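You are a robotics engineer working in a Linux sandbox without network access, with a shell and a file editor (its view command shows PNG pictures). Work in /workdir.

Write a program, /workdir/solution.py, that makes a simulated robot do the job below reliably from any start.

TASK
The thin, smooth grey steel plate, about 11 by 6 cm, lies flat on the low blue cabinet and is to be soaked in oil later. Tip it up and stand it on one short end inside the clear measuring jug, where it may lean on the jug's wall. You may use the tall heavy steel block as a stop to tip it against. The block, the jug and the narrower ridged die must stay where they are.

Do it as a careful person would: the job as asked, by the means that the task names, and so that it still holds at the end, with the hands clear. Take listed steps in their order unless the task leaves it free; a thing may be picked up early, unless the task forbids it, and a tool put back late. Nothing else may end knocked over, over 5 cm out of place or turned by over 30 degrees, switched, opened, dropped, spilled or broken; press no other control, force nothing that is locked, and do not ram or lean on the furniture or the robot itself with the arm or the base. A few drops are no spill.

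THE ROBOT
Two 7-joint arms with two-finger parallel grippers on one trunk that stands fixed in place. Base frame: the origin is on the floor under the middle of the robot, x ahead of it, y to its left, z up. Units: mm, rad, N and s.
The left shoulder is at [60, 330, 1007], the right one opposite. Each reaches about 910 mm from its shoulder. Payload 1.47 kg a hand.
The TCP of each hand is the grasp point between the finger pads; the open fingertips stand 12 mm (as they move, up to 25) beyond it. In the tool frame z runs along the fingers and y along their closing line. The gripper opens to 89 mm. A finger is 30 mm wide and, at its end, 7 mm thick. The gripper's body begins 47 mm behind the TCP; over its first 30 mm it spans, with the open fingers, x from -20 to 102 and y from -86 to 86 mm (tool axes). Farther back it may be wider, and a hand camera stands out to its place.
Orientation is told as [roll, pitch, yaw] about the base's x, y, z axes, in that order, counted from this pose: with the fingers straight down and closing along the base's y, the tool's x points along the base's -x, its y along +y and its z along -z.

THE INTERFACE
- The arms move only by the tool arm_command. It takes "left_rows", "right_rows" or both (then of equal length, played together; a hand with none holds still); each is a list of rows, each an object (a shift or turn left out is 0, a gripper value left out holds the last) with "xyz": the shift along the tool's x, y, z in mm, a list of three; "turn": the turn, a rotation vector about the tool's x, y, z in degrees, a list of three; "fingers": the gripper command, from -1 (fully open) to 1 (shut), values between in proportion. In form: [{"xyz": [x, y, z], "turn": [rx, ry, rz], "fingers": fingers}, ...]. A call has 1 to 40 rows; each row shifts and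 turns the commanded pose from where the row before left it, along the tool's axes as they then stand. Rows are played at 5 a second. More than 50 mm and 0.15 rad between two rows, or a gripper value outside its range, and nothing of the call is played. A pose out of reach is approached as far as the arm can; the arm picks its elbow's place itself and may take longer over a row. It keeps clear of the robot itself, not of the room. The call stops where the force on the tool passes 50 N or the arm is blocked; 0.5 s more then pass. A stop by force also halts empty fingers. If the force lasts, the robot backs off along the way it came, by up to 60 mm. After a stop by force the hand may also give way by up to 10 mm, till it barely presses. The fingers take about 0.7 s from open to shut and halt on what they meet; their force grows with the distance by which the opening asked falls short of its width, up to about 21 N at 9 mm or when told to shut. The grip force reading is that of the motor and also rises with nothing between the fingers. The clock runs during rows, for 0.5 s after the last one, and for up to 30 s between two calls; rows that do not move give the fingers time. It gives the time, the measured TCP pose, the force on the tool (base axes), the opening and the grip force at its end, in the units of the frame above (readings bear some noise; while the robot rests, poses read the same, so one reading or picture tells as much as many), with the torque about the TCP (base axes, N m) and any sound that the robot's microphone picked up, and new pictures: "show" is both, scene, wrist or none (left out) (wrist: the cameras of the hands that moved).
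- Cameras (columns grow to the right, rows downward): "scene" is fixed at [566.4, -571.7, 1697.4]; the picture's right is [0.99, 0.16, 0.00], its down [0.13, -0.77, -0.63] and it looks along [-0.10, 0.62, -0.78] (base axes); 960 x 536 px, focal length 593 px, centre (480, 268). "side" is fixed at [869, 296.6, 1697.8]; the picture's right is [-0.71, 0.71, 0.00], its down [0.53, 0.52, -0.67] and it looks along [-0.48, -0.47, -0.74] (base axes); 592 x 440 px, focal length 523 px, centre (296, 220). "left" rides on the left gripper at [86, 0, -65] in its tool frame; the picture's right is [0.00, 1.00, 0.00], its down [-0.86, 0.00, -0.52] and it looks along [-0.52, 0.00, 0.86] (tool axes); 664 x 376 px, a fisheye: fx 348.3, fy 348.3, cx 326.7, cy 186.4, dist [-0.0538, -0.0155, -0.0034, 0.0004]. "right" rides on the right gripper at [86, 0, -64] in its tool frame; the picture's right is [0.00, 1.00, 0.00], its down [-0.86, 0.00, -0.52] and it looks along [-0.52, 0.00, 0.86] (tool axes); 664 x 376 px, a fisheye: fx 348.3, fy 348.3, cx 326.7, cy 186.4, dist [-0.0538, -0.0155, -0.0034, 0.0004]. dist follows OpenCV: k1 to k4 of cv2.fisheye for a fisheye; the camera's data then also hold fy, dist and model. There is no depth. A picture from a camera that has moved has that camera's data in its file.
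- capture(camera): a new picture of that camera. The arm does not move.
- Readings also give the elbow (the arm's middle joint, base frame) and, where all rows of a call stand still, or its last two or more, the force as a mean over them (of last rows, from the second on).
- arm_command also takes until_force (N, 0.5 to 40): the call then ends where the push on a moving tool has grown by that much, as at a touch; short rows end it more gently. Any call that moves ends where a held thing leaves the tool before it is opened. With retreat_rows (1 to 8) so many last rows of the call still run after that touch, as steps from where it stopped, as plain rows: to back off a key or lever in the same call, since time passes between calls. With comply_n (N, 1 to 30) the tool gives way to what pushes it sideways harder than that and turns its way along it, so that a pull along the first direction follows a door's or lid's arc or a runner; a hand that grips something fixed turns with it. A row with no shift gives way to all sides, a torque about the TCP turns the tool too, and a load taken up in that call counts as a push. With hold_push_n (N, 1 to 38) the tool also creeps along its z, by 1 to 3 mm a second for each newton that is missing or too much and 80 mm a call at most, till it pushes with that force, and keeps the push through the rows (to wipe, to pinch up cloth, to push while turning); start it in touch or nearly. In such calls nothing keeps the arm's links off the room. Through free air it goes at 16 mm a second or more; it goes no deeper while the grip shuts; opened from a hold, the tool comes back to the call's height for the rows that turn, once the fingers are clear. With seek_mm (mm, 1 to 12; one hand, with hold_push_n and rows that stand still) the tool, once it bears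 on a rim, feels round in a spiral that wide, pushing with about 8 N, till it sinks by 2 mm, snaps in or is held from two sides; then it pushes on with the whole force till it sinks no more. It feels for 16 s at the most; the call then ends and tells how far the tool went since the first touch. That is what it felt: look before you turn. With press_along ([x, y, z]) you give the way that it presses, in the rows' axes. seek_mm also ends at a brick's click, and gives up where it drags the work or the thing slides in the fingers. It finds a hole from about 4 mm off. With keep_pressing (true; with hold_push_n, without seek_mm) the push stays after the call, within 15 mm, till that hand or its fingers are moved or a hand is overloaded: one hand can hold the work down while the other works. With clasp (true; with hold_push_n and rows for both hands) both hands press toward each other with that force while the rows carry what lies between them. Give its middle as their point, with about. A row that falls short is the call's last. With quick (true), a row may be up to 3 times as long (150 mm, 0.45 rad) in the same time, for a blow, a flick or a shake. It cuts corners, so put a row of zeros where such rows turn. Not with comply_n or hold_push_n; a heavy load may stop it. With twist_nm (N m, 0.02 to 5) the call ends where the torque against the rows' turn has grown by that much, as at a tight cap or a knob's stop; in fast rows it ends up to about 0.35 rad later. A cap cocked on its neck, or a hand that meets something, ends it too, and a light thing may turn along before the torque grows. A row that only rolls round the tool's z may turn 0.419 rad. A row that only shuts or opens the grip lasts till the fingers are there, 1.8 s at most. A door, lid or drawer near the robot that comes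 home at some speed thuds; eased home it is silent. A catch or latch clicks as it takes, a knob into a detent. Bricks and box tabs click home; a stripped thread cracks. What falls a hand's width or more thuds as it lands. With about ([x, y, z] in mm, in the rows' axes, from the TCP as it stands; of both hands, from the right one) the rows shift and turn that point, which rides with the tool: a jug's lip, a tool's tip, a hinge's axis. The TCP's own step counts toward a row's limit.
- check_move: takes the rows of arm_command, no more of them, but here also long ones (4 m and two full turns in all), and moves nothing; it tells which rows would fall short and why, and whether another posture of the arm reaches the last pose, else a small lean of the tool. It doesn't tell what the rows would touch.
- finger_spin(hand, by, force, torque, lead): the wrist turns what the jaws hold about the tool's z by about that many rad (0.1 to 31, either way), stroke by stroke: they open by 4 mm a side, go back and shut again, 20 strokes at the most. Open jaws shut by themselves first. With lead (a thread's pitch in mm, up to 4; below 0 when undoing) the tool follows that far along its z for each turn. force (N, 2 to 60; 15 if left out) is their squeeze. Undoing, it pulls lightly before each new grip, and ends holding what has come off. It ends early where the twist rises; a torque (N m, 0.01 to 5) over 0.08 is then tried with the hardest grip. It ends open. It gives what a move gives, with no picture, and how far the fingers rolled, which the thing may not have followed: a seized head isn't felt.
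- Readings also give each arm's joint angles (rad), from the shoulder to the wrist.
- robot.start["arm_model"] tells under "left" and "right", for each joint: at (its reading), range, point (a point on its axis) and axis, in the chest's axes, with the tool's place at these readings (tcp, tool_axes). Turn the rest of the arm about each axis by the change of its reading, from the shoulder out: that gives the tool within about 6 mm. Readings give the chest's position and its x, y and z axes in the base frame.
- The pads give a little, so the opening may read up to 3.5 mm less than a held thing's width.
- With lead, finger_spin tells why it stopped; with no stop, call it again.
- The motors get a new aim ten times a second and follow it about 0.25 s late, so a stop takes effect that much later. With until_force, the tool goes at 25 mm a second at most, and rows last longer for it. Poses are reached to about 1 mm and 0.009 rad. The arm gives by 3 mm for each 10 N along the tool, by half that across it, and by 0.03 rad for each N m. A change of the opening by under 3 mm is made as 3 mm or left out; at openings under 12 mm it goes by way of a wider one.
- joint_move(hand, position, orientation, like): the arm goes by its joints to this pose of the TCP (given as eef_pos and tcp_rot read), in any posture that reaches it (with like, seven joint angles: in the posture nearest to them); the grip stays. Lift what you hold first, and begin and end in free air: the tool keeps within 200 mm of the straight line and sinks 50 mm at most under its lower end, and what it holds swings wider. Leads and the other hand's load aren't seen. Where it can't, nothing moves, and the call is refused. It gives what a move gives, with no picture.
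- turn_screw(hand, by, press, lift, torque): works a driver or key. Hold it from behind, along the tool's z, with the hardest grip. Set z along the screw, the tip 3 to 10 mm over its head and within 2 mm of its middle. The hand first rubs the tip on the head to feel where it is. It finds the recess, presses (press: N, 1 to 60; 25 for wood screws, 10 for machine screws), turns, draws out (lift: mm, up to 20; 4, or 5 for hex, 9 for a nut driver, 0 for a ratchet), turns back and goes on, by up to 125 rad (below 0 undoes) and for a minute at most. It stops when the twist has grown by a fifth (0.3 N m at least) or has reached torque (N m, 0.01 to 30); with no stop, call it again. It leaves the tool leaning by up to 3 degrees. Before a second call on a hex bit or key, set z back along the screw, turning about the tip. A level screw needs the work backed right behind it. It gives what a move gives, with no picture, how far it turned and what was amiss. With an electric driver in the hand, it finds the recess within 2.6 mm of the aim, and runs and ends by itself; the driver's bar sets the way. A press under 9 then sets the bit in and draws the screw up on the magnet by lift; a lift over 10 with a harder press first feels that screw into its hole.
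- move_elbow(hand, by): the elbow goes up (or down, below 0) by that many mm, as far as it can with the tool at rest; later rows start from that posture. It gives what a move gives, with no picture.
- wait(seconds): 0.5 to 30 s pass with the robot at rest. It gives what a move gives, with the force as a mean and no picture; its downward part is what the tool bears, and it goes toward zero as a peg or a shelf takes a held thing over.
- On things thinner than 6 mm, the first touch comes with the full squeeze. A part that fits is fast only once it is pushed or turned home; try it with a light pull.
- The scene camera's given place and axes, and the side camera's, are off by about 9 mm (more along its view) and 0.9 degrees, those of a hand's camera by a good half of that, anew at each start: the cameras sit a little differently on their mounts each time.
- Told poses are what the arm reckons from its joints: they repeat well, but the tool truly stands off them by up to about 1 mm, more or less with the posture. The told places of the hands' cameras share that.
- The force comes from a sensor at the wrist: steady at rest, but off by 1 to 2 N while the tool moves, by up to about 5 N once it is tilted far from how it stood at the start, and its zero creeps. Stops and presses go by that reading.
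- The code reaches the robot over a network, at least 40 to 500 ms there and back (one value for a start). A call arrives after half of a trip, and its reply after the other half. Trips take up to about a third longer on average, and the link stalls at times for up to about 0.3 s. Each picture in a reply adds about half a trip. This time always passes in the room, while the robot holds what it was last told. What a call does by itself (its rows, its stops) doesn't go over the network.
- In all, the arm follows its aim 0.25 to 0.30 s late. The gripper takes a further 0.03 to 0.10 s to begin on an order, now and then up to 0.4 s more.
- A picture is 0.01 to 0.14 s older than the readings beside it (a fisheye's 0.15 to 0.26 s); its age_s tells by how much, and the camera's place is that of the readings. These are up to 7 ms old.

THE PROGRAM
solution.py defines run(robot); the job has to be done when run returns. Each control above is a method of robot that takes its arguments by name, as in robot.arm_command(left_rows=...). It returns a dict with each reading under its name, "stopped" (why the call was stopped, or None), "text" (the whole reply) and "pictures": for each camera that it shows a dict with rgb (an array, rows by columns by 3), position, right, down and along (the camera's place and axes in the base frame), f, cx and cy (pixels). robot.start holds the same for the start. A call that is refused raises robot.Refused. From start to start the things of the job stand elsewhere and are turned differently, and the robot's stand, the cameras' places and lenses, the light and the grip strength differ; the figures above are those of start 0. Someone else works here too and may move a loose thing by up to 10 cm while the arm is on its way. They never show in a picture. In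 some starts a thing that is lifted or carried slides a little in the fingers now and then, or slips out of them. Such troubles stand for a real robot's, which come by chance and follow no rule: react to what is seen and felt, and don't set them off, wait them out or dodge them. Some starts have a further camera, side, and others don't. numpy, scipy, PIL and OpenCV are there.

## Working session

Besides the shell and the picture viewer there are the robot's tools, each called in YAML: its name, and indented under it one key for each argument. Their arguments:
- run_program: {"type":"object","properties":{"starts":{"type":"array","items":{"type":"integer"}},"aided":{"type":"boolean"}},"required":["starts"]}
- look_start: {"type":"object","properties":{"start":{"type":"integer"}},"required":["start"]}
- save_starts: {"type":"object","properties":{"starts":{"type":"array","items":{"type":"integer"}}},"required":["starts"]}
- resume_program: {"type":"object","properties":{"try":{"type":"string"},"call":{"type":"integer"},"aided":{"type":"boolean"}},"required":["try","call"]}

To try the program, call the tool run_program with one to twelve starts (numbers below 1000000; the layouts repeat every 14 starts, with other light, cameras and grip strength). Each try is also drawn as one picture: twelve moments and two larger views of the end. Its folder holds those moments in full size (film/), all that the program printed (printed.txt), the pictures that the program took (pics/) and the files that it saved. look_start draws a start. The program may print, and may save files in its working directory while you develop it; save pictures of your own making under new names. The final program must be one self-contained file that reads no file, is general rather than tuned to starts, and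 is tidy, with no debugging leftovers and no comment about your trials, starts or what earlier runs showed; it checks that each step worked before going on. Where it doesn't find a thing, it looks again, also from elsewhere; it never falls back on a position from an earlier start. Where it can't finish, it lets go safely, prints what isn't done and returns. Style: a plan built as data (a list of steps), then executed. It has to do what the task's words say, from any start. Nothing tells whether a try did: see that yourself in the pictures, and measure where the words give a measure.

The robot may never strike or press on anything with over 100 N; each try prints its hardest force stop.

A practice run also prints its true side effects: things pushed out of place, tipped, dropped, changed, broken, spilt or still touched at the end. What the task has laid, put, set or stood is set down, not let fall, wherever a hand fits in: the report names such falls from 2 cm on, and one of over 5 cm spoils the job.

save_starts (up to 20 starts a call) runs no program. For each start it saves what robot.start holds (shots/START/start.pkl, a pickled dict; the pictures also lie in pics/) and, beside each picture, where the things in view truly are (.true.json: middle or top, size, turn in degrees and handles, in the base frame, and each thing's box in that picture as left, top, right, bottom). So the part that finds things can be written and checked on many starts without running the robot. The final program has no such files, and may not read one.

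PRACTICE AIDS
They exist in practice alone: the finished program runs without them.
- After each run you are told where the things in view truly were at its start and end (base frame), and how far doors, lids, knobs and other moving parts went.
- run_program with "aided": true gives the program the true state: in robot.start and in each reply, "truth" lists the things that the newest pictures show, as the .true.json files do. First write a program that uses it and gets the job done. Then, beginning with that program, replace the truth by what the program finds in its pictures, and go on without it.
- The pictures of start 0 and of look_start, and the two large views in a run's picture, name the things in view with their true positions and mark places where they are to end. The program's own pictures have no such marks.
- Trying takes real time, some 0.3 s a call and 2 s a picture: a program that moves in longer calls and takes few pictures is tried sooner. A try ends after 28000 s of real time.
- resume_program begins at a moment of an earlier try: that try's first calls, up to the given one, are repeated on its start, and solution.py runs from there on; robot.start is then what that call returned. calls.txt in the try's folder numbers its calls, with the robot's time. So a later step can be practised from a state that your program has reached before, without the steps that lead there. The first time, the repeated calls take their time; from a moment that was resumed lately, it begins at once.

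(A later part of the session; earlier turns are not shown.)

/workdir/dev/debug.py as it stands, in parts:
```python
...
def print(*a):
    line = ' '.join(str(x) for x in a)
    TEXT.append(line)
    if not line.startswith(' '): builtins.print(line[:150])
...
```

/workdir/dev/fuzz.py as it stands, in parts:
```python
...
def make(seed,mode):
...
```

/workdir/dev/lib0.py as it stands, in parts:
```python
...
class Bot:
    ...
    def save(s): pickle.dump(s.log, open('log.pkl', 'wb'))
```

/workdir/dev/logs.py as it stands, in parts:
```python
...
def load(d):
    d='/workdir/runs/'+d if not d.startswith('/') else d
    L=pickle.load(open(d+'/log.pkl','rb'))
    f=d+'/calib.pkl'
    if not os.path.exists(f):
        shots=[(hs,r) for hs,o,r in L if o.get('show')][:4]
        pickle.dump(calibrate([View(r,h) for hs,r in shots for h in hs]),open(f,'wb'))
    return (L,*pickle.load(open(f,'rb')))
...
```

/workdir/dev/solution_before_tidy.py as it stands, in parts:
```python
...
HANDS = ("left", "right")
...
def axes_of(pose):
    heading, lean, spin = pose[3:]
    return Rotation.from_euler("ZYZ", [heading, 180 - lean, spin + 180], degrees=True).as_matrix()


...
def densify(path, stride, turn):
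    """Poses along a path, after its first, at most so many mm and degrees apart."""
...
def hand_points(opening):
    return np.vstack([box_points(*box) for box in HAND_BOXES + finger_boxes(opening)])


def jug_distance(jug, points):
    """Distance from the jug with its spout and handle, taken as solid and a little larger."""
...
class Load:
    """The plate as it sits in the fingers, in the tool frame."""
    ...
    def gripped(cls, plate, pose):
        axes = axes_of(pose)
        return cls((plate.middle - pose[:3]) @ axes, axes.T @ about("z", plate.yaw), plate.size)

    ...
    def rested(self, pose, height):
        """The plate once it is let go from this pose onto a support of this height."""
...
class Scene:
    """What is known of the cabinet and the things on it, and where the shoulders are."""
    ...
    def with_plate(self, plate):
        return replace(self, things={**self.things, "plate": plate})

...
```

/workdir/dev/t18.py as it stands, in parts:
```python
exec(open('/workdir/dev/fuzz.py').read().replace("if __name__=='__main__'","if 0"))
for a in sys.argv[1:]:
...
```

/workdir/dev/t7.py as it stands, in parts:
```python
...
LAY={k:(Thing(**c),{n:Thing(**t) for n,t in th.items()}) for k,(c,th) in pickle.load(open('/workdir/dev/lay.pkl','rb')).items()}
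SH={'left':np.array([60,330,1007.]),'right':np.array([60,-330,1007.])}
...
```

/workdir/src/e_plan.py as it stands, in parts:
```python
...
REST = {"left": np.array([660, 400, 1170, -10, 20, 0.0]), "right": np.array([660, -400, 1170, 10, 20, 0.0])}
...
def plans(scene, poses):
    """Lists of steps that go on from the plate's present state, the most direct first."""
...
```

run_program:
  starts: [212,213,214,215,216,217,218,219,220,221,222,223]
  aided: false

```text
start 212: the program ran to its end; ended at 100 s after 44 calls; force stops 0; side effects: none; picture: runs/022_start212/film.png
truly, at the start (base frame, mm): steel plate middle [751.0, -94.0, 847.0], turned -112.0 degrees; oil jug middle [820.0, 300.0, 912.0], turned -7.0 degrees; steel block middle [520.0, 220.0, 900.0], turned 0.0 degrees
truly, at the end (base frame, mm): steel plate middle [803.0, 302.0, 899.0], turned -131.0 degrees; oil jug middle [820.0, 300.0, 912.0], turned -7.0 degrees; steel block middle [520.0, 220.0, 900.0], turned 0.0 degrees
The plate stands in the jug.

start 213: the program ran to its end; ended at 112 s after 57 calls; force stops 0; side effects: none; picture: runs/022_start213/film.png
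truly, at the start (base frame, mm): steel plate middle [785.0, -155.0, 847.0], turned -20.0 degrees; oil jug middle [563.0, 43.0, 912.0], turned 169.0 degrees; steel block middle [520.0, 220.0, 900.0], turned 0.0 degrees
truly, at the end (base frame, mm): steel plate middle [576.0, 39.0, 899.0], turned 9.0 degrees; oil jug middle [563.0, 43.0, 912.0], turned 169.0 degrees; steel block middle [520.0, 220.0, 900.0], turned 0.0 degrees; rolling die middle [550.0, -173.0, 851.0], turned -3.0 degrees
truly, parts that move: roller cabinet dies drawer slides from 0 (shut) to 360 (open) mm: 0 at the start, 0 to 0 on the way, 0 at the end; roller cabinet keys drawer slides from 0 (shut) to 360 (open) mm: 0 at the start, 0 to 0 on the way, 0 at the end
The plate stands in the jug.

start 214: the program ran to its end; ended at 94 s after 44 calls; force stops 0; side effects: none; picture: runs/022_start214/film.png
truly, at the start (base frame, mm): steel plate middle [739.0, -94.0, 847.0], turned 176.0 degrees; oil jug middle [765.0, 171.0, 912.0], turned -152.0 degrees; steel block middle [570.0, 220.0, 900.0], turned 0.0 degrees; rolling die middle [600.0, -146.0, 851.0], turned -3.0 degrees
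truly, at the end (base frame, mm): steel plate middle [779.0, 179.0, 899.0], turned 119.0 degrees; oil jug middle [765.0, 171.0, 912.0], turned -152.0 degrees; steel block middle [570.0, 220.0, 900.0], turned 0.0 degrees; rolling die middle [600.0, -146.0, 851.0], turned -3.0 degrees
The plate stands in the jug.

start 215: the program ran to its end; ended at 133 s after 55 calls; force stops 0; side effects: none; picture: runs/022_start215/film.png
truly, at the start (base frame, mm): steel plate middle [709.0, -130.0, 847.0], turned 170.0 degrees; oil jug middle [487.0, 0.0, 912.0], turned 179.0 degrees; steel block middle [520.0, 170.0, 900.0], turned 0.0 degrees
truly, at the end (base frame, mm): steel plate middle [501.0, 0.0, 899.0], turned -179.0 degrees; oil jug middle [487.0, 0.0, 912.0], turned 179.0 degrees; steel block middle [520.0, 170.0, 900.0], turned 0.0 degrees; rolling die middle [550.0, -175.0, 851.0], turned -3.0 degrees
The plate stands in the jug.

start 216: the program ran to its end; ended at 158 s after 72 calls; force stops 0; side effects: none; picture: runs/022_start216/film.png
truly, at the start (base frame, mm): steel plate middle [769.0, -151.0, 847.0], turned 125.0 degrees; oil jug middle [683.0, 75.0, 912.0], turned -113.0 degrees; rolling die middle [478.0, -135.0, 851.0], turned -3.0 degrees; steel block middle [520.0, 170.0, 900.0], turned 0.0 degrees
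truly, at the end (base frame, mm): steel plate middle [689.0, 87.0, 899.0], turned -108.0 degrees; oil jug middle [683.0, 75.0, 912.0], turned -113.0 degrees; steel block middle [520.0, 170.0, 900.0], turned 0.0 degrees
truly, parts that move: roller cabinet dies drawer slides from 0 (shut) to 360 (open) mm: 0 at the start, 0 to 0 on the way, 0 at the end; roller cabinet keys drawer slides from 0 (shut) to 360 (open) mm: 0 at the start, 0 to 0 on the way, 0 at the end
The plate stands in the jug.

start 217: the program ran to its end; ended at 98 s after 43 calls; force stops 0; side effects: none; picture: runs/022_start217/film.png
truly, at the start (base frame, mm): steel plate middle [786.0, -143.0, 847.0], turned 46.0 degrees; oil jug middle [746.0, 51.0, 912.0], turned -150.0 degrees; steel block middle [520.0, 220.0, 900.0], turned 0.0 degrees; rolling die middle [550.0, -162.0, 851.0], turned -3.0 degrees
truly, at the end (base frame, mm): steel plate middle [760.0, 57.0, 899.0], turned 69.0 degrees; oil jug middle [746.0, 51.0, 912.0], turned -150.0 degrees; steel block middle [520.0, 220.0, 900.0], turned 0.0 degrees; rolling die middle [550.0, -162.0, 851.0], turned -3.0 degrees
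truly, parts that move: roller cabinet dies drawer slides from 0 (shut) to 360 (open) mm: 0 at the start, 0 to 0 on the way, 0 at the end; roller cabinet keys drawer slides from 0 (shut) to 360 (open) mm: 0 at the start, 0 to 0 on the way, 0 at the end
The plate stands in the jug.

start 218: the program ran to its end; ended at 103 s after 50 calls; force stops 0; side effects: none; picture: runs/022_start218/film.png
truly, at the start (base frame, mm): steel plate middle [763.0, -149.0, 847.0], turned 72.0 degrees; oil jug middle [679.0, 44.0, 912.0], turned -127.0 degrees; steel block middle [520.0, 220.0, 900.0], turned 0.0 degrees
truly, at the end (base frame, mm): steel plate middle [688.0, 56.0, 899.0], turned 55.0 degrees; oil jug middle [679.0, 44.0, 912.0], turned -127.0 degrees; steel block middle [520.0, 220.0, 900.0], turned 0.0 degrees; rolling die middle [550.0, -135.0, 851.0], turned -3.0 degrees
truly, parts that move: roller cabinet dies drawer slides from 0 (shut) to 360 (open) mm: 0 at the start, 0 to 0 on the way, 0 at the end; roller cabinet keys drawer slides from 0 (shut) to 360 (open) mm: 0 at the start, 0 to 0 on the way, 0 at the end
Planning anew: the plate is 5 mm from its planned place.
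The plate stands in the jug.

start 219: the program ran to its end; ended at 93 s after 44 calls; force stops 0; side effects: none; picture: runs/022_start219/film.png
truly, at the start (base frame, mm): steel plate middle [701.0, -152.0, 847.0], turned 180.0 degrees; oil jug middle [849.0, 246.0, 912.0], turned 101.0 degrees; rolling die middle [526.0, -85.0, 851.0], turned -3.0 degrees
truly, at the end (base frame, mm): steel plate middle [851.0, 232.0, 899.0], turned 143.0 degrees; oil jug middle [849.0, 246.0, 912.0], turned 101.0 degrees; steel block middle [520.0, 220.0, 900.0], turned 0.0 degrees
truly, parts that move: roller cabinet dies drawer slides from 0 (shut) to 360 (open) mm: 0 at the start, 0 to 0 on the way, 0 at the end
The plate stands in the jug.

start 220: the program ran to its end; ended at 101 s after 46 calls; force stops 0; side effects: none; picture: runs/022_start220/film.png
truly, at the start (base frame, mm): steel plate middle [704.0, -100.0, 847.0], turned 81.0 degrees; oil jug middle [681.0, 156.0, 912.0], turned 8.0 degrees; rolling die middle [550.0, -127.0, 851.0], turned -3.0 degrees
truly, at the end (base frame, mm): steel plate middle [667.0, 153.0, 899.0], turned 137.0 degrees; oil jug middle [681.0, 156.0, 912.0], turned 8.0 degrees; steel block middle [520.0, 270.0, 900.0], turned 0.0 degrees; rolling die middle [550.0, -127.0, 851.0], turned -3.0 degrees
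truly, parts that move: roller cabinet dies drawer slides from 0 (shut) to 360 (open) mm: 0 at the start, 0 to 0 on the way, 0 at the end; roller cabinet keys drawer slides from 0 (shut) to 360 (open) mm: 0 at the start, 0 to 0 on the way, 0 at the end
The plate stands in the jug.

start 221: the program ran to its end; ended at 128 s after 59 calls; force stops 0; side effects: none; picture: runs/022_start221/film.png
truly, at the start (base frame, mm): steel plate middle [680.0, -107.0, 847.0], turned -57.0 degrees; oil jug middle [815.0, 223.0, 912.0], turned 78.0 degrees; steel block middle [520.0, 170.0, 900.0], turned 0.0 degrees
truly, at the end (base frame, mm): steel plate middle [811.0, 209.0, 899.0], turned -86.0 degrees; oil jug middle [815.0, 223.0, 912.0], turned 78.0 degrees; steel block middle [520.0, 170.0, 900.0], turned 0.0 degrees; rolling die middle [550.0, -172.0, 851.0], turned -3.0 degrees
The plate stands in the jug.

start 222: the program ran to its end; ended at 117 s after 58 calls; force stops 0; side effects: none; picture: runs/022_start222/film.png
truly, at the start (base frame, mm): steel plate middle [740.0, -140.0, 847.0], turned -64.0 degrees; oil jug middle [655.0, 244.0, 912.0], turned 96.0 degrees; rolling die middle [490.0, -85.0, 851.0], turned -3.0 degrees; steel block middle [520.0, 220.0, 900.0], turned 0.0 degrees
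truly, at the end (base frame, mm): steel plate middle [654.0, 228.0, 899.0], turned -57.0 degrees; oil jug middle [655.0, 244.0, 912.0], turned 96.0 degrees; steel block middle [520.0, 220.0, 900.0], turned 0.0 degrees
truly, parts that move: roller cabinet dies drawer slides from 0 (shut) to 360 (open) mm: 0 at the start, 0 to 0 on the way, 0 at the end
The plate stands in the jug.

start 223: the program ran to its end; ended at 95 s after 44 calls; force stops 0; side effects: none; picture: runs/022_start223/film.png
truly, at the start (base frame, mm): steel plate middle [759.0, -106.0, 847.0], turned 58.0 degrees; oil jug middle [738.0, 132.0, 912.0], turned 35.0 degrees; rolling die middle [550.0, -169.0, 851.0], turned -3.0 degrees
truly, at the end (base frame, mm): steel plate middle [725.0, 123.0, 899.0], turned -171.0 degrees; oil jug middle [738.0, 132.0, 912.0], turned 35.0 degrees; steel block middle [520.0, 220.0, 900.0], turned 0.0 degrees; rolling die middle [550.0, -169.0, 851.0], turned -3.0 degrees
truly, parts that move: roller cabinet dies drawer slides from 0 (shut) to 360 (open) mm: 0 at the start, 0 to 0 on the way, 0 at the end
The plate stands in the jug.
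```

View /workdir/runs/021_start204/film.png

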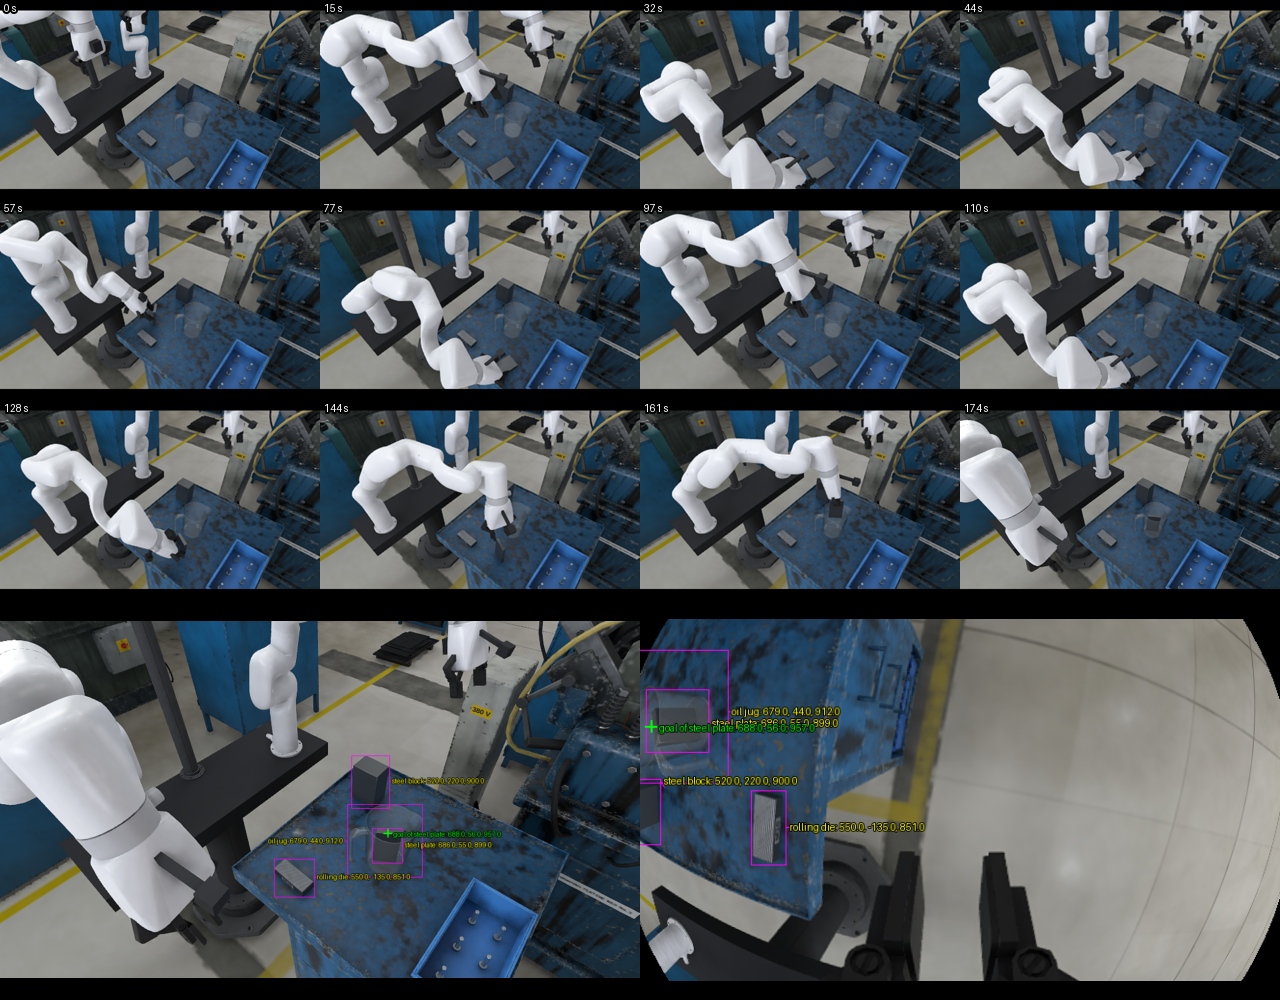

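View /workdir/runs/021_start208/film.png

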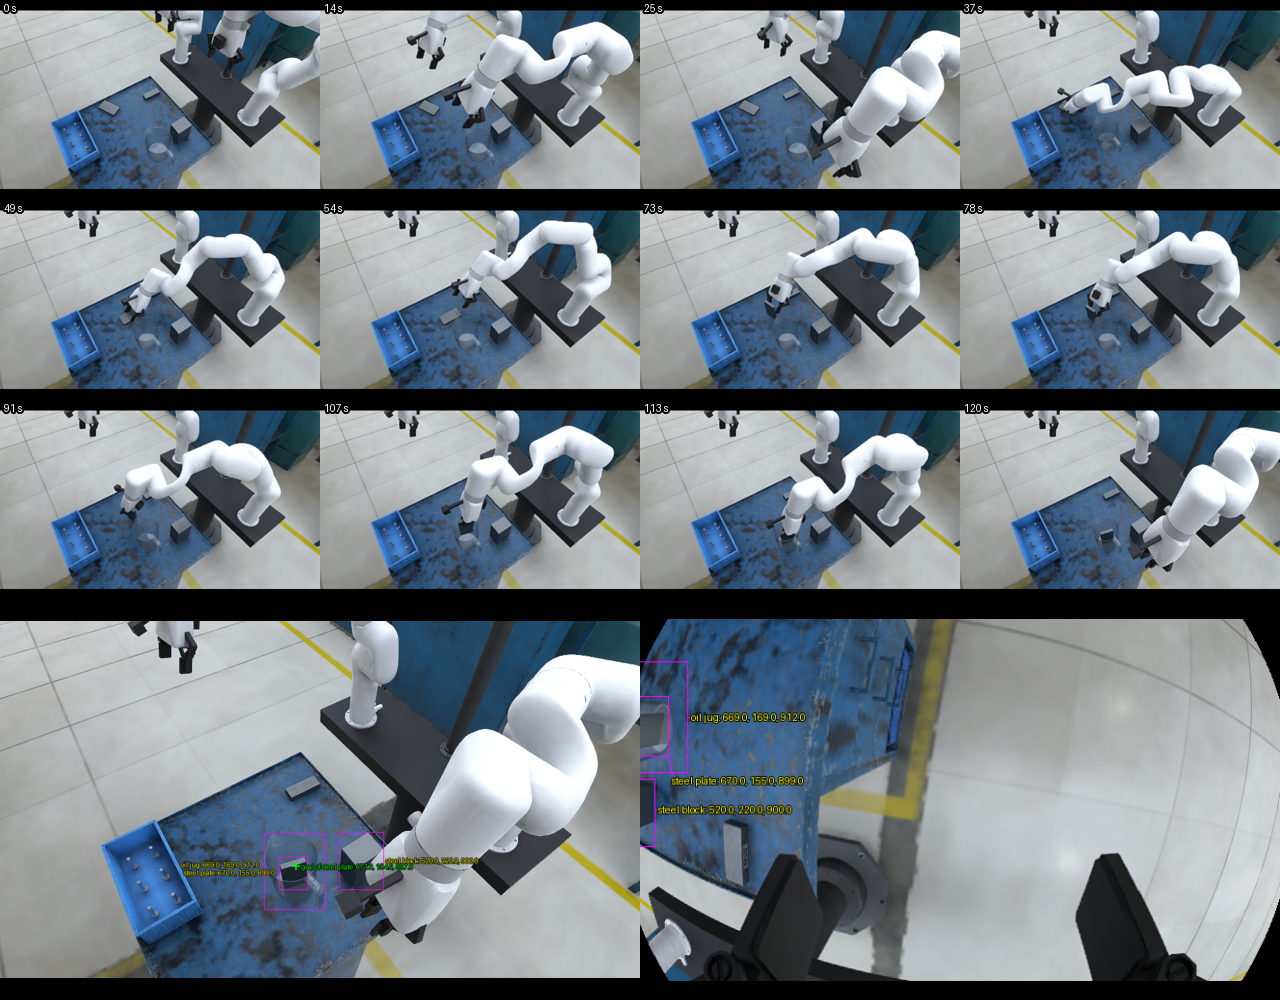

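```bash
cd /workdir && paste -sd' ' runs/021_start204/calls.txt | sed 's/ s arm_command/;/g'; ls runs/021_start204/pics | grep png | paste -sd' '; echo; paste -sd' ' runs/021_start208/calls.txt | sed 's/ s arm_command/;/g';  ls runs/021_start208/pics | grep png | paste -sd' '
```

```text
1 3.2 s joint_move 2 7.3 s joint_move 3 10.6; 4 11.9; 5 15.3; 6 16.4; 7 18.7; 8 19.9; 9 26.5 s joint_move 10 28.1 s joint_move 11 28.9 s check_move 12 32.1; 13 33.2; 14 35.6; 15 38.8; 16 40.0; 17 42.1; 18 44.0; 19 51.6; 20 54.3; 21 55.5; 22 56.8; 23 60.5; 24 71.1; 25 74.0; 26 76.6; 27 77.8; 28 80.0; 29 83.5; 30 87.0 s joint_move 31 91.2; 32 92.3; 33 95.6; 34 96.8; 35 99.1; 36 100.2; 37 104.0 s joint_move 38 105.4 s joint_move 39 106.2 s check_move 40 109.3; 41 110.5; 42 112.1; 43 115.4; 44 116.6; 45 118.7; 46 120.7; 47 128.2; 48 131.2; 49 132.3; 50 133.4; 51 134.9; 52 136.6; 53 136.8 s check_move 54 141.6; 55 142.7; 56 144.3; 57 147.4; 58 148.6; 59 150.1; 60 152.1; 61 156.4; 62 157.6; 63 161.2; 64 163.3; 65 166.1; 66 167.3; 67 168.4; 68 170.6; 69 171.7; 70 173.5 s joint_move
000_left.png 000_right.png 000_scene.png 000_side.png 005_left.png 005_right.png 008_left.png 008_right.png 010_left.png 010_right.png 017_right.png 021_right.png 029_right.png 044_left.png 044_right.png 046_left.png 046_right.png 049_left.png 049_right.png 055_right.png 059_right.png 067_right.png 073_right.png 077_right.png 082_right.png 091_right.png

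1 3.2 s joint_move 2 6.4 s joint_move 3 9.7; 4 10.7; 5 13.9; 6 15.0; 7 17.1; 8 18.2; 9 25.1 s joint_move 10 27.2 s joint_move 11 27.5 s check_move 12 31.2; 13 32.2; 14 33.7; 15 36.8; 16 37.8; 17 39.8; 18 41.9; 19 46.1; 20 49.2; 21 50.3; 22 51.5; 23 53.2; 24 53.4 s check_move 25 53.6 s check_move 26 53.7 s check_move 27 53.9 s check_move 28 54.1 s check_move 29 54.2 s check_move 30 54.4 s check_move 31 54.6 s check_move 32 54.8 s check_move 33 56.2; 34 57.3; 35 58.8; 36 61.9; 37 62.9; 38 64.9; 39 66.8; 40 72.6; 41 75.7; 42 76.8; 43 77.9; 44 79.0; 45 80.7; 46 80.8 s check_move 47 85.5; 48 86.5; 49 88.0; 50 91.0; 51 92.1; 52 93.5; 53 95.3; 54 99.8; 55 100.8; 56 101.1 s check_move 57 102.8; 58 103.8; 59 107.3; 60 109.2; 61 112.0; 62 113.2; 63 114.2; 64 116.3; 65 117.3; 66 119.7;
000_left.png 000_right.png 000_scene.png 000_side.png 005_left.png 005_right.png 008_left.png 008_right.png 010_left.png 010_right.png 017_left.png 021_left.png 042_left.png 046_left.png 053_left.png 060_left.png 064_left.png 069_left.png 072_left.png 081_left.png
```

```bash
cd /workdir && python3 - <<'EOF'
from PIL import Image, ImageDraw
names=['010_left','017_left','021_left','042_left','046_left','053_left','060_left','064_left','069_left']
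W,H=531,300
sheet=Image.new('RGB',(W*3,H*3))
for k,n in enumerate(names):
    im=Image.open(f'runs/021_start208/pics/{n}.png').convert('RGB').resize((W,H))
    ImageDraw.Draw(im).text((4,4),n,fill='yellow')
    sheet.paste(im,((k%3)*W,(k//3)*H))
sheet.save('dev/v.png')
EOF
cat runs/021_start208/pics/017_left.json; cat dev/debug.py
```

```text
{"position": [720.6, -97.9, 1050.2], "right": [-0.8959, -0.4443, -0.0033], "down": [-0.4387, 0.8857, -0.1522], "along": [0.0705, -0.1349, -0.9883], "f": 348.3, "cx": 326.7, "cy": 186.4, "fy": 348.3, "dist": [-0.0538, -0.0155, -0.0034, 0.0004], "model": "fisheye", "age_s": 0.214}
import pickle, time, builtins
DEBUG = True
LOG, TEXT = [], []
def print(*a):
    line = ' '.join(str(x) for x in a)
    TEXT.append(line)
    if not line.startswith(' '): builtins.print(line[:150])
def debug_reply(w, rows, options):
    r = w.reply
    LOG.append((list(rows), options, r))
    for h in rows:
        t = {o['name']: o for o in r.get('truth') or []}.get('steel plate') if options.get('show') else None
        print('   >', r['time'], h[0], len(rows[h]), r[h + '_eef_pos'], 'F', r[h + '_wrist_force'], 'op', r[h + '_opening'], 'q', np.round(r[h + '_joint angles'], 1).tolist(), (r['stopped'] or '')[:70], (t['centre'], t['yaw'], t['tilt']) if t else '', [l for l in r['text'].split('\n') if 'sound' in l or 'hear' in l] or '')
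_run = run
def run(robot):
    LOG.clear(); TEXT.clear(); LOG.append((['left', 'right'], {'show': 'start'}, robot.start))
    try:
        _run(robot)
    finally:
        pickle.dump(LOG, open('log.pkl', 'wb'))
        open('debug.txt', 'w').write('\n'.join(TEXT) + '\n')
```

View /workdir/dev/v.png

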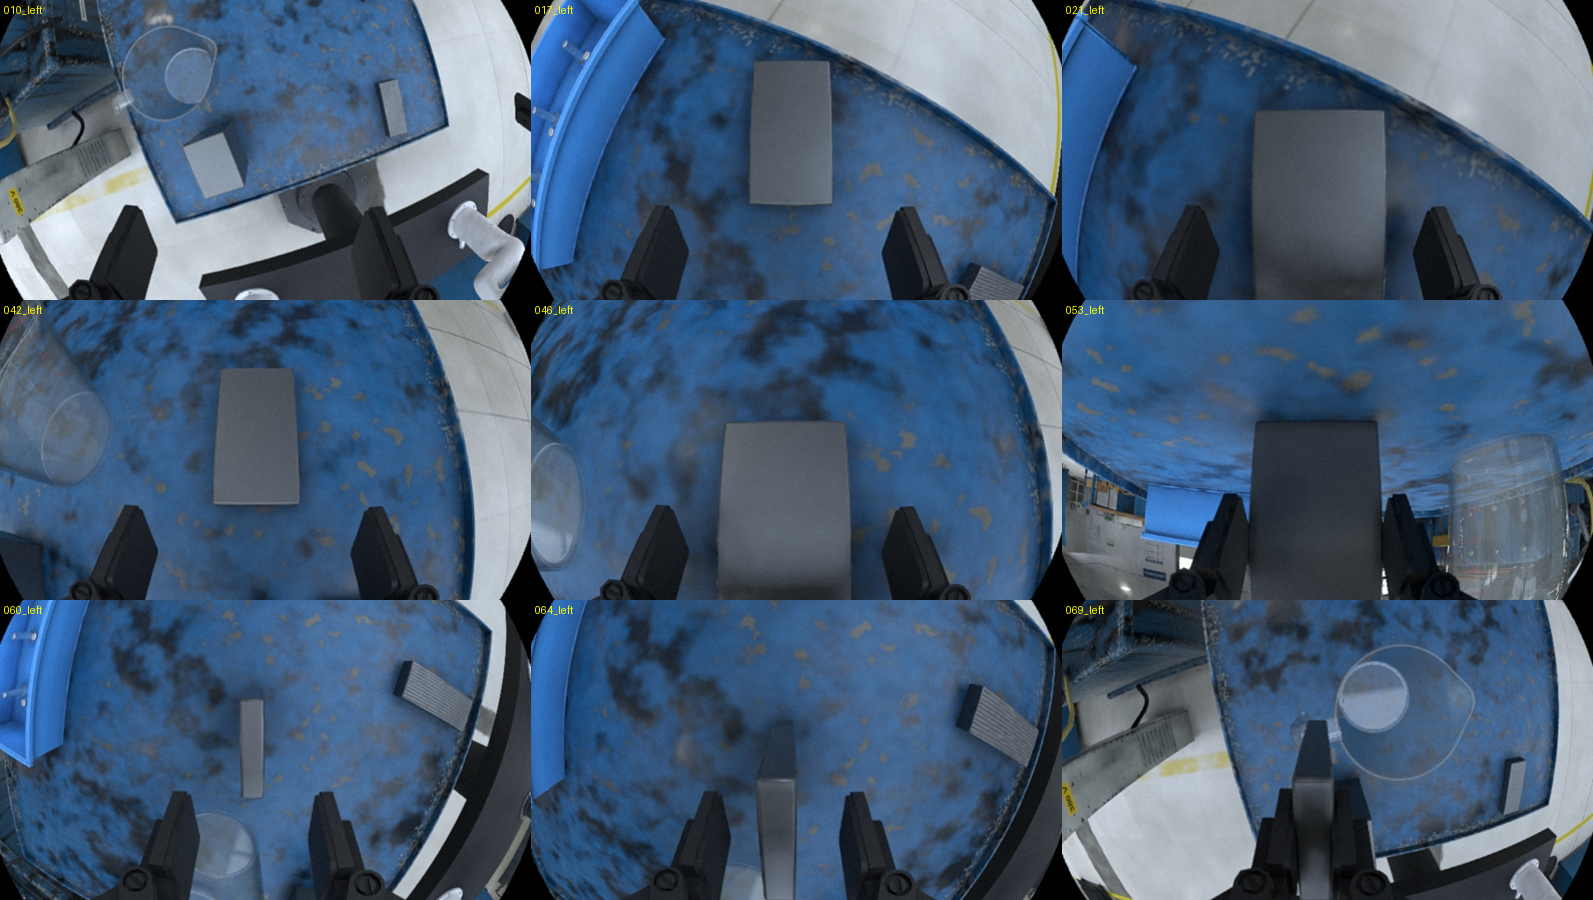

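```bash
cd /workdir && cat dev/t7.py; sed -n 1,60p dev/fuzz.py; ls shots | paste -sd' '; nproc
```

```text
import pickle,time,json,sys
exec(open("/workdir/solution.py").read())
import builtins; print=builtins.print
np.set_printoptions(suppress=True,linewidth=200)
def layouts():
    import glob
    out={}
    for d in sorted(glob.glob('/workdir/runs/00[45]_start*')):
        L=dict(pickle.load(open(d+'/log.pkl','rb'))); T={o['name']:o for r in L.values() for o in r['truth']}
        f=lambda n,s,off=0:Thing(np.array([*T[n]['centre'][:2],840.])-off*toward(T[n]['yaw']),T[n]['yaw'],s)
        th=dict(plate=f('steel plate',PLATE),jug=f('oil jug',JUG,14),block=f('steel block',BLOCK),die=f('rolling die',DIE),bin=f('parts bin',BIN))
        out[int(d.split('start')[1])%14]=(Thing(th['block'].foot+[205,-145,0],0,CABINET),th)
    return out
import os
if not os.path.exists('/workdir/dev/lay.pkl'): pickle.dump({k:(vars(c),{n:vars(t) for n,t in th.items()}) for k,(c,th) in layouts().items()},open('/workdir/dev/lay.pkl','wb'))
LAY={k:(Thing(**c),{n:Thing(**t) for n,t in th.items()}) for k,(c,th) in pickle.load(open('/workdir/dev/lay.pkl','rb')).items()}
SH={'left':np.array([60,330,1007.]),'right':np.array([60,-330,1007.])}
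def simulate(sc,verbose=True):
    poses={h:REST[h] for h in HANDS}; out=[]
    for k in range(6):
        t=time.time()
        steps=next(plans(sc,poses),None)
        if not steps: out.append('FAIL(%.1fs)'%(time.time()-t)); break
        P=[p for s in steps if s.action in('creep','set_down','lower','slide','stand') for p in s.path]
        name='insert' if any(s.thing=='jug' for s in steps) else 'slide' if any(s.action=='slide' for s in steps) else 'tip' if abs(P[-1][5])>90 else 'fetch'
        if any(s.action=='lower' for s in steps): name+='LOWER'
        out.append('%s-%s(%.1fs) '%(name,steps[-1].hand[0],time.time()-t)+(' '.join(str(p.round().astype(int).tolist()) for p in (P[0],P[-1])) if verbose else str(int(P[0][4]))))
        if name.startswith('insert'): break
        if name=='slide':
            d=(P[-1]-P[0])[:3]; d*= 1-5/np.linalg.norm(d); sc=sc.with_plate(replace(sc.things['plate'],foot=sc.things['plate'].foot+d))
        else: sc=sc.with_plate(Load.gripped(sc.things['plate'],P[0]).rested(P[-1],840))
    return out
if __name__=='__main__':
    for k in sorted(LAY): print(k,*simulate(Scene(SH,*LAY[k])),sep=' | ')
exec(open('/workdir/dev/t7.py').read().split("if __name__")[0])
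from multiprocessing import Pool
def real_gap(things,name,pts):
    g=[]
    for n,t in things.items():
        if n==name: continue
        if n=='jug':
            l=pts-t.foot; g.append(np.hypot(l[:,0],l[:,1])-(49+9.5*l[:,2]/145)); g.append(Thing(t.foot+toward(t.yaw)*75+UP*30,t.yaw,(50,16,110)).distance(pts))
        else: g.append(t.distance(pts))
    return np.min(g)
def make(seed,mode):
    rng=np.random.default_rng(seed); cab,th=LAY[seed%14]; th=dict(th)
    while True:
        d=toward(rng.uniform(0,360))*rng.uniform(30,100)
        if mode=='jug':
            j=replace(th['jug'],foot=th['jug'].foot+d,yaw=th['jug'].yaw+rng.uniform(-30,30))
            pts=np.array([j.foot+toward(a)*62+UP*z for a in range(0,360,20) for z in (5,60)]+[j.foot+toward(j.yaw)*100+UP*60])
            if real_gap(th,'jug',pts)>5 and cab.inset(j.foot)>70: th['jug']=j; break
            continue
        p=th['plate']
        if mode=='moved': p=replace(p,foot=p.foot+d,yaw=p.yaw+rng.uniform(-30,30))
        else:
            a=rng.uniform(0,1); p=Thing(p.foot*(1-a)+a*(th['jug'].foot-[60,60,0])+d*1.2,rng.uniform(0,180),dict(flat=PLATE,edge=PLATE_ON_EDGE,end=PLATE_ON_END)[mode])
        pts=p.middle+Load(0,about('z',p.yaw),p.size).points
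        if real_gap(th,'plate',pts)>(5 if mode=='moved' else 0) and cab.inset(pts).min()>4: th['plate']=p; break
    return Scene(SH,cab,th)
def job(a):
    sc=make(*a); out=simulate(sc,False); p=sc.things['plate']
    return a,out,p.foot[:2].round().tolist(),round(p.yaw)
if __name__=='__main__':
    modes=sys.argv[2:]; n=int(sys.argv[1])
    for mode in modes:
        R=Pool(2).map(job,[(s,mode) for s in range(n)],1)
        from collections import Counter
        print(mode,Counter(' '.join(o.split('(')[0].split('-')[0] for o in r[1]) for r in R).most_common())
        for r in R:
            if not r[1][-1].startswith('insert'): print('   ',*r)
0 1 10 11 12 13 14 15 16 17 18 19 2 3 4 5 6 7 8 9
2
```

```bash
cd /workdir && cat > dev/blind.py <<'EOF'
exec(open('/workdir/dev/fuzz.py').read().split("def job")[0])
def stages(sc):
    poses={h:REST[h] for h in HANDS}; out=[]
    for k in range(6):
        steps=next(plans(sc,poses),None)
        P=[p for s in steps if s.action in('creep','set_down','lower','slide','stand') for p in s.path]
        name='insert' if any(s.thing=='jug' for s in steps) else 'slide' if any(s.action=='slide' for s in steps) else 'tip' if abs(P[-1][5])>90 else 'fetch'
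        hand=steps[-1].hand; cur=poses[hand]; op=88; load=None; pts=[]
        for s in steps:
            if s.hand!=hand: poses[s.hand]=REST[s.hand]; continue
            if s.thing=='jug': break
            if s.opening is not None: op=s.opening
            if s.action=='grip': load=Load.gripped(sc.things['plate'],cur); op=load.width
            if s.action=='let_go': load=None
            if len(s.path):
                for p in densify([cur,*s.path],20,12):
                    q=hand_points(op) if load is None else np.vstack([hand_points(op),load.points])
                    w=p[:3]+q@axes_of(p).T; pts.append(w[w[:,2]<990])
                cur=s.path[-1]
        poses[hand]=cur; out.append((name,np.vstack(pts)))
        if name=='insert': break
        if name=='slide':
            d=(P[-1]-P[0])[:3]; sc=sc.with_plate(replace(sc.things['plate'],foot=sc.things['plate'].foot+d))
        else: sc=sc.with_plate(Load.gripped(sc.things['plate'],P[0]).rested(P[-1],840))
    return out
def job(k):
    S=stages(Scene(SH,*LAY[k])); res=[]
    for n in range(100):
        j=make(k+14*n,'jug').things['jug']
        res.append([jug_distance(j,p).min()+8 for _,p in S])
    return k,[s[0] for s in S],np.array(res)
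if __name__=='__main__':
    R=Pool(2).map(job,range(14),1); a=b=0
    for k,names,res in R:
        print(k,names,'hit share by stage',(res<0).mean(0),'any',(res.min(1)<0).mean(),'deeper than 15',(res.min(1)<-15).mean()); a+=(res.min(1)<0).mean()/14; b+=(res.min(1)<-15).mean()/14
    print(a,b)
EOF
python3 dev/blind.py
```

```text
0 ['fetch', 'tip', 'insert'] hit share by stage [0.   0.01 0.  ] any 0.01 deeper than 15 0.0
1 ['tip', 'insert'] hit share by stage [0. 0.] any 0.0 deeper than 15 0.0
2 ['tip', 'insert'] hit share by stage [0. 0.] any 0.0 deeper than 15 0.0
3 ['fetch', 'tip', 'insert'] hit share by stage [0.22 0.29 0.  ] any 0.29 deeper than 15 0.18
4 ['tip', 'insert'] hit share by stage [0.01 0.  ] any 0.01 deeper than 15 0.0
5 ['fetch', 'tip', 'insert'] hit share by stage [0.04 0.01 0.  ] any 0.04 deeper than 15 0.0
6 ['slide', 'fetch', 'tip', 'insert'] hit share by stage [0.01 0.18 0.33 0.05] any 0.34 deeper than 15 0.03
7 ['tip', 'insert'] hit share by stage [0.2  0.03] any 0.23 deeper than 15 0.02
8 ['tip', 'insert'] hit share by stage [0.35 0.06] any 0.39 deeper than 15 0.07
9 ['tip', 'insert'] hit share by stage [0. 0.] any 0.0 deeper than 15 0.0
10 ['tip', 'insert'] hit share by stage [0.   0.06] any 0.06 deeper than 15 0.01
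11 ['fetch', 'tip', 'insert'] hit share by stage [0. 0. 0.] any 0.0 deeper than 15 0.0
12 ['fetch', 'tip', 'insert'] hit share by stage [0. 0. 0.] any 0.0 deeper than 15 0.0
13 ['tip', 'insert'] hit share by stage [0. 0.] any 0.0 deeper than 15 0.0
0.09785714285714286 0.022142857142857145
```

run_program:
  starts: [300,301,302,303,304,305,306,307,308,309,310,311]
  aided: false

```text
start 300: the program ran to its end; ended at 146 s after 77 calls; force stops 0; side effects: none; picture: runs/023_start300/film.png
truly, at the start (base frame, mm): steel plate middle [769.0, -151.0, 847.0], turned 125.0 degrees; oil jug middle [683.0, 75.0, 912.0], turned -113.0 degrees; rolling die middle [478.0, -135.0, 851.0], turned -3.0 degrees
truly, at the end (base frame, mm): steel plate middle [689.0, 87.0, 899.0], turned -111.0 degrees; oil jug middle [683.0, 74.0, 912.0], turned -113.0 degrees; steel block middle [520.0, 170.0, 900.0], turned 0.0 degrees
Planning anew: the plate is 4 mm from its planned place.
The plate stands in the jug.

start 301: the program ran to its end; ended at 119 s after 44 calls; force stops 0; side effects: none; picture: runs/023_start301/film.png
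truly, at the start (base frame, mm): steel plate middle [786.0, -143.0, 847.0], turned 46.0 degrees; oil jug middle [746.0, 51.0, 912.0], turned -150.0 degrees; steel block middle [520.0, 220.0, 900.0], turned 0.0 degrees
truly, at the end (base frame, mm): steel plate middle [761.0, 58.0, 899.0], turned 136.0 degrees; oil jug middle [746.0, 51.0, 912.0], turned -150.0 degrees; steel block middle [520.0, 220.0, 900.0], turned 0.0 degrees; rolling die middle [550.0, -162.0, 851.0], turned -3.0 degrees
truly, parts that move: roller cabinet dies drawer slides from 0 (shut) to 360 (open) mm: 0 at the start, 0 to 0 on the way, 0 at the end; roller cabinet keys drawer slides from 0 (shut) to 360 (open) mm: 0 at the start, 0 to 0 on the way, 0 at the end
The plate stands in the jug.

start 302: the program ran to its end; ended at 109 s after 42 calls; force stops 0; side effects: none; picture: runs/023_start302/film.png
truly, at the start (base frame, mm): steel plate middle [763.0, -149.0, 847.0], turned 72.0 degrees; oil jug middle [679.0, 44.0, 912.0], turned -127.0 degrees; steel block middle [520.0, 220.0, 900.0], turned 0.0 degrees; rolling die middle [550.0, -135.0, 851.0], turned -3.0 degrees
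truly, at the end (base frame, mm): steel plate middle [687.0, 54.0, 899.0], turned 54.0 degrees; oil jug middle [679.0, 44.0, 912.0], turned -127.0 degrees; steel block middle [520.0, 220.0, 900.0], turned 0.0 degrees; rolling die middle [550.0, -135.0, 851.0], turned -3.0 degrees
truly, parts that move: roller cabinet dies drawer slides from 0 (shut) to 360 (open) mm: 0 at the start, 0 to 0 on the way, 0 at the end; roller cabinet keys drawer slides from 0 (shut) to 360 (open) mm: 0 at the start, 0 to 0 on the way, 0 at the end
The plate stands in the jug.

start 303: the program ran to its end; ended at 158 s after 70 calls; force stops 0; side effects: none; picture: runs/023_start303/film.png
truly, at the start (base frame, mm): steel plate middle [701.0, -152.0, 847.0], turned 180.0 degrees; oil jug middle [849.0, 246.0, 912.0], turned 101.0 degrees; steel block middle [520.0, 220.0, 900.0], turned 0.0 degrees
truly, at the end (base frame, mm): steel plate middle [853.0, 232.0, 899.0], turned 56.0 degrees; oil jug middle [849.0, 246.0, 912.0], turned 101.0 degrees; steel block middle [520.0, 220.0, 900.0], turned 0.0 degrees
truly, parts that move: roller cabinet dies drawer slides from 0 (shut) to 360 (open) mm: 0 at the start, 0 to 0 on the way, 0 at the end
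Looking again: the plate has turned too far in the fingers.
The plate stands in the jug.

start 304: the program ran to its end; ended at 111 s after 55 calls; force stops 0; side effects: none; picture: runs/023_start304/film.png
truly, at the start (base frame, mm): steel plate middle [704.0, -100.0, 847.0], turned 81.0 degrees; oil jug middle [681.0, 156.0, 912.0], turned 8.0 degrees; steel block middle [520.0, 270.0, 900.0], turned 0.0 degrees
truly, at the end (base frame, mm): steel plate middle [667.0, 153.0, 899.0], turned 163.0 degrees; oil jug middle [681.0, 156.0, 912.0], turned 8.0 degrees; steel block middle [520.0, 270.0, 900.0], turned 0.0 degrees; rolling die middle [550.0, -127.0, 851.0], turned -3.0 degrees
truly, parts that move: roller cabinet dies drawer slides from 0 (shut) to 360 (open) mm: 0 at the start, 0 to 0 on the way, 0 at the end; roller cabinet keys drawer slides from 0 (shut) to 360 (open) mm: 0 at the start, 0 to 0 on the way, 0 at the end
Planning anew: the plate is 5 mm from its planned place.
Looking again: the plate is not in sight where it was left.
The plate stands in the jug.

start 305: the program ran to its end; ended at 132 s after 59 calls; force stops 0; side effects: none; picture: runs/023_start305/film.png
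truly, at the start (base frame, mm): steel plate middle [680.0, -107.0, 847.0], turned -57.0 degrees; oil jug middle [815.0, 223.0, 912.0], turned 78.0 degrees; steel block middle [520.0, 170.0, 900.0], turned 0.0 degrees
truly, at the end (base frame, mm): steel plate middle [811.0, 209.0, 899.0], turned -80.0 degrees; oil jug middle [815.0, 223.0, 912.0], turned 78.0 degrees; steel block middle [520.0, 170.0, 900.0], turned 0.0 degrees; rolling die middle [550.0, -172.0, 851.0], turned -3.0 degrees
Planning anew: the plate is 3 mm from its planned place.
The plate stands in the jug.

start 306: the program ran to its end; ended at 126 s after 63 calls; force stops 0; side effects: none; picture: runs/023_start306/film.png
truly, at the start (base frame, mm): steel plate middle [740.0, -140.0, 847.0], turned -64.0 degrees; oil jug middle [655.0, 244.0, 912.0], turned 96.0 degrees
truly, at the end (base frame, mm): steel plate middle [657.0, 228.0, 899.0], turned 172.0 degrees; oil jug middle [655.0, 244.0, 912.0], turned 96.0 degrees; steel block middle [520.0, 220.0, 900.0], turned 0.0 degrees
truly, parts that move: roller cabinet dies drawer slides from 0 (shut) to 360 (open) mm: 0 at the start, 0 to 0 on the way, 0 at the end; roller cabinet keys drawer slides from 0 (shut) to 360 (open) mm: 0 at the start, 0 to 0 on the way, 0 at the end
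Planning anew: the plate is 4 mm from its planned place.
Planning anew: the plate is 5 mm from its planned place.
The plate stands in the jug.

start 307: the program ran to its end; ended at 94 s after 43 calls; force stops 0; side effects: none; picture: runs/023_start307/film.png
truly, at the start (base frame, mm): steel plate middle [759.0, -106.0, 847.0], turned 58.0 degrees; oil jug middle [738.0, 132.0, 912.0], turned 35.0 degrees
truly, at the end (base frame, mm): steel plate middle [726.0, 124.0, 899.0], turned -147.0 degrees; oil jug middle [738.0, 132.0, 912.0], turned 35.0 degrees; steel block middle [520.0, 220.0, 900.0], turned 0.0 degrees; rolling die middle [550.0, -169.0, 851.0], turned -3.0 degrees
truly, parts that move: roller cabinet dies drawer slides from 0 (shut) to 360 (open) mm: 0 at the start, 0 to 0 on the way, 0 at the end
The plate stands in the jug.

start 308: the program ran to its end; ended at 128 s after 55 calls; force stops 0; side effects: none; picture: runs/023_start308/film.png
truly, at the start (base frame, mm): steel plate middle [738.0, -204.0, 847.0], turned -34.0 degrees; oil jug middle [524.0, 32.0, 912.0], turned 167.0 degrees; steel block middle [520.0, 170.0, 900.0], turned 0.0 degrees
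truly, at the end (base frame, mm): steel plate middle [537.0, 27.0, 899.0], turned 28.0 degrees; oil jug middle [524.0, 32.0, 912.0], turned 167.0 degrees; steel block middle [520.0, 170.0, 900.0], turned 0.0 degrees; rolling die middle [584.0, -135.0, 851.0], turned -3.0 degrees
truly, parts that move: roller cabinet dies drawer slides from 0 (shut) to 360 (open) mm: 0 at the start, 0 to 0 on the way, 0 at the end; roller cabinet keys drawer slides from 0 (shut) to 360 (open) mm: 0 at the start, 0 to 0 on the way, 0 at the end
The plate stands in the jug.

start 309: the program ran to its end; ended at 95 s after 44 calls; force stops 0; side effects: none; picture: runs/023_start309/film.png
truly, at the start (base frame, mm): steel plate middle [725.0, -157.0, 847.0], turned -64.0 degrees; oil jug middle [711.0, 256.0, 912.0], turned 168.0 degrees; rolling die middle [509.0, -135.0, 851.0], turned -3.0 degrees; steel block middle [520.0, 170.0, 900.0], turned 0.0 degrees
truly, at the end (base frame, mm): steel plate middle [724.0, 251.0, 899.0], turned 27.0 degrees; oil jug middle [711.0, 256.0, 912.0], turned 168.0 degrees; steel block middle [520.0, 170.0, 900.0], turned 0.0 degrees; rolling die middle [509.0, -135.0, 851.0], turned -3.0 degrees
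truly, parts that move: roller cabinet dies drawer slides from 0 (shut) to 360 (open) mm: 0 at the start, 0 to 0 on the way, 0 at the end
The plate stands in the jug.

start 310: the program ran to its end; ended at 107 s after 44 calls; force stops 0; side effects: none; picture: runs/023_start310/film.png
truly, at the start (base frame, mm): steel plate middle [751.0, -94.0, 847.0], turned -112.0 degrees; oil jug middle [820.0, 300.0, 912.0], turned -7.0 degrees; rolling die middle [609.0, -85.0, 851.0], turned -3.0 degrees
truly, at the end (base frame, mm): steel plate middle [803.0, 301.0, 899.0], turned -91.0 degrees; oil jug middle [820.0, 300.0, 912.0], turned -7.0 degrees; steel block middle [520.0, 220.0, 900.0], turned 0.0 degrees
The plate stands in the jug.

start 311: the program ran to its end; ended at 133 s after 58 calls; force stops 0; side effects: none; picture: runs/023_start311/film.png
truly, at the start (base frame, mm): steel plate middle [785.0, -155.0, 847.0], turned -20.0 degrees; oil jug middle [563.0, 43.0, 912.0], turned 169.0 degrees; steel block middle [520.0, 220.0, 900.0], turned 0.0 degrees
truly, at the end (base frame, mm): steel plate middle [577.0, 38.0, 899.0], turned 32.0 degrees; oil jug middle [563.0, 43.0, 912.0], turned 169.0 degrees; steel block middle [520.0, 220.0, 900.0], turned 0.0 degrees; rolling die middle [550.0, -173.0, 851.0], turned -3.0 degrees
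truly, parts that move: roller cabinet dies drawer slides from 0 (shut) to 360 (open) mm: 0 at the start, 0 to 0 on the way, 0 at the end
Planning anew: the plate is 4 mm from its planned place.
The plate stands in the jug.
```

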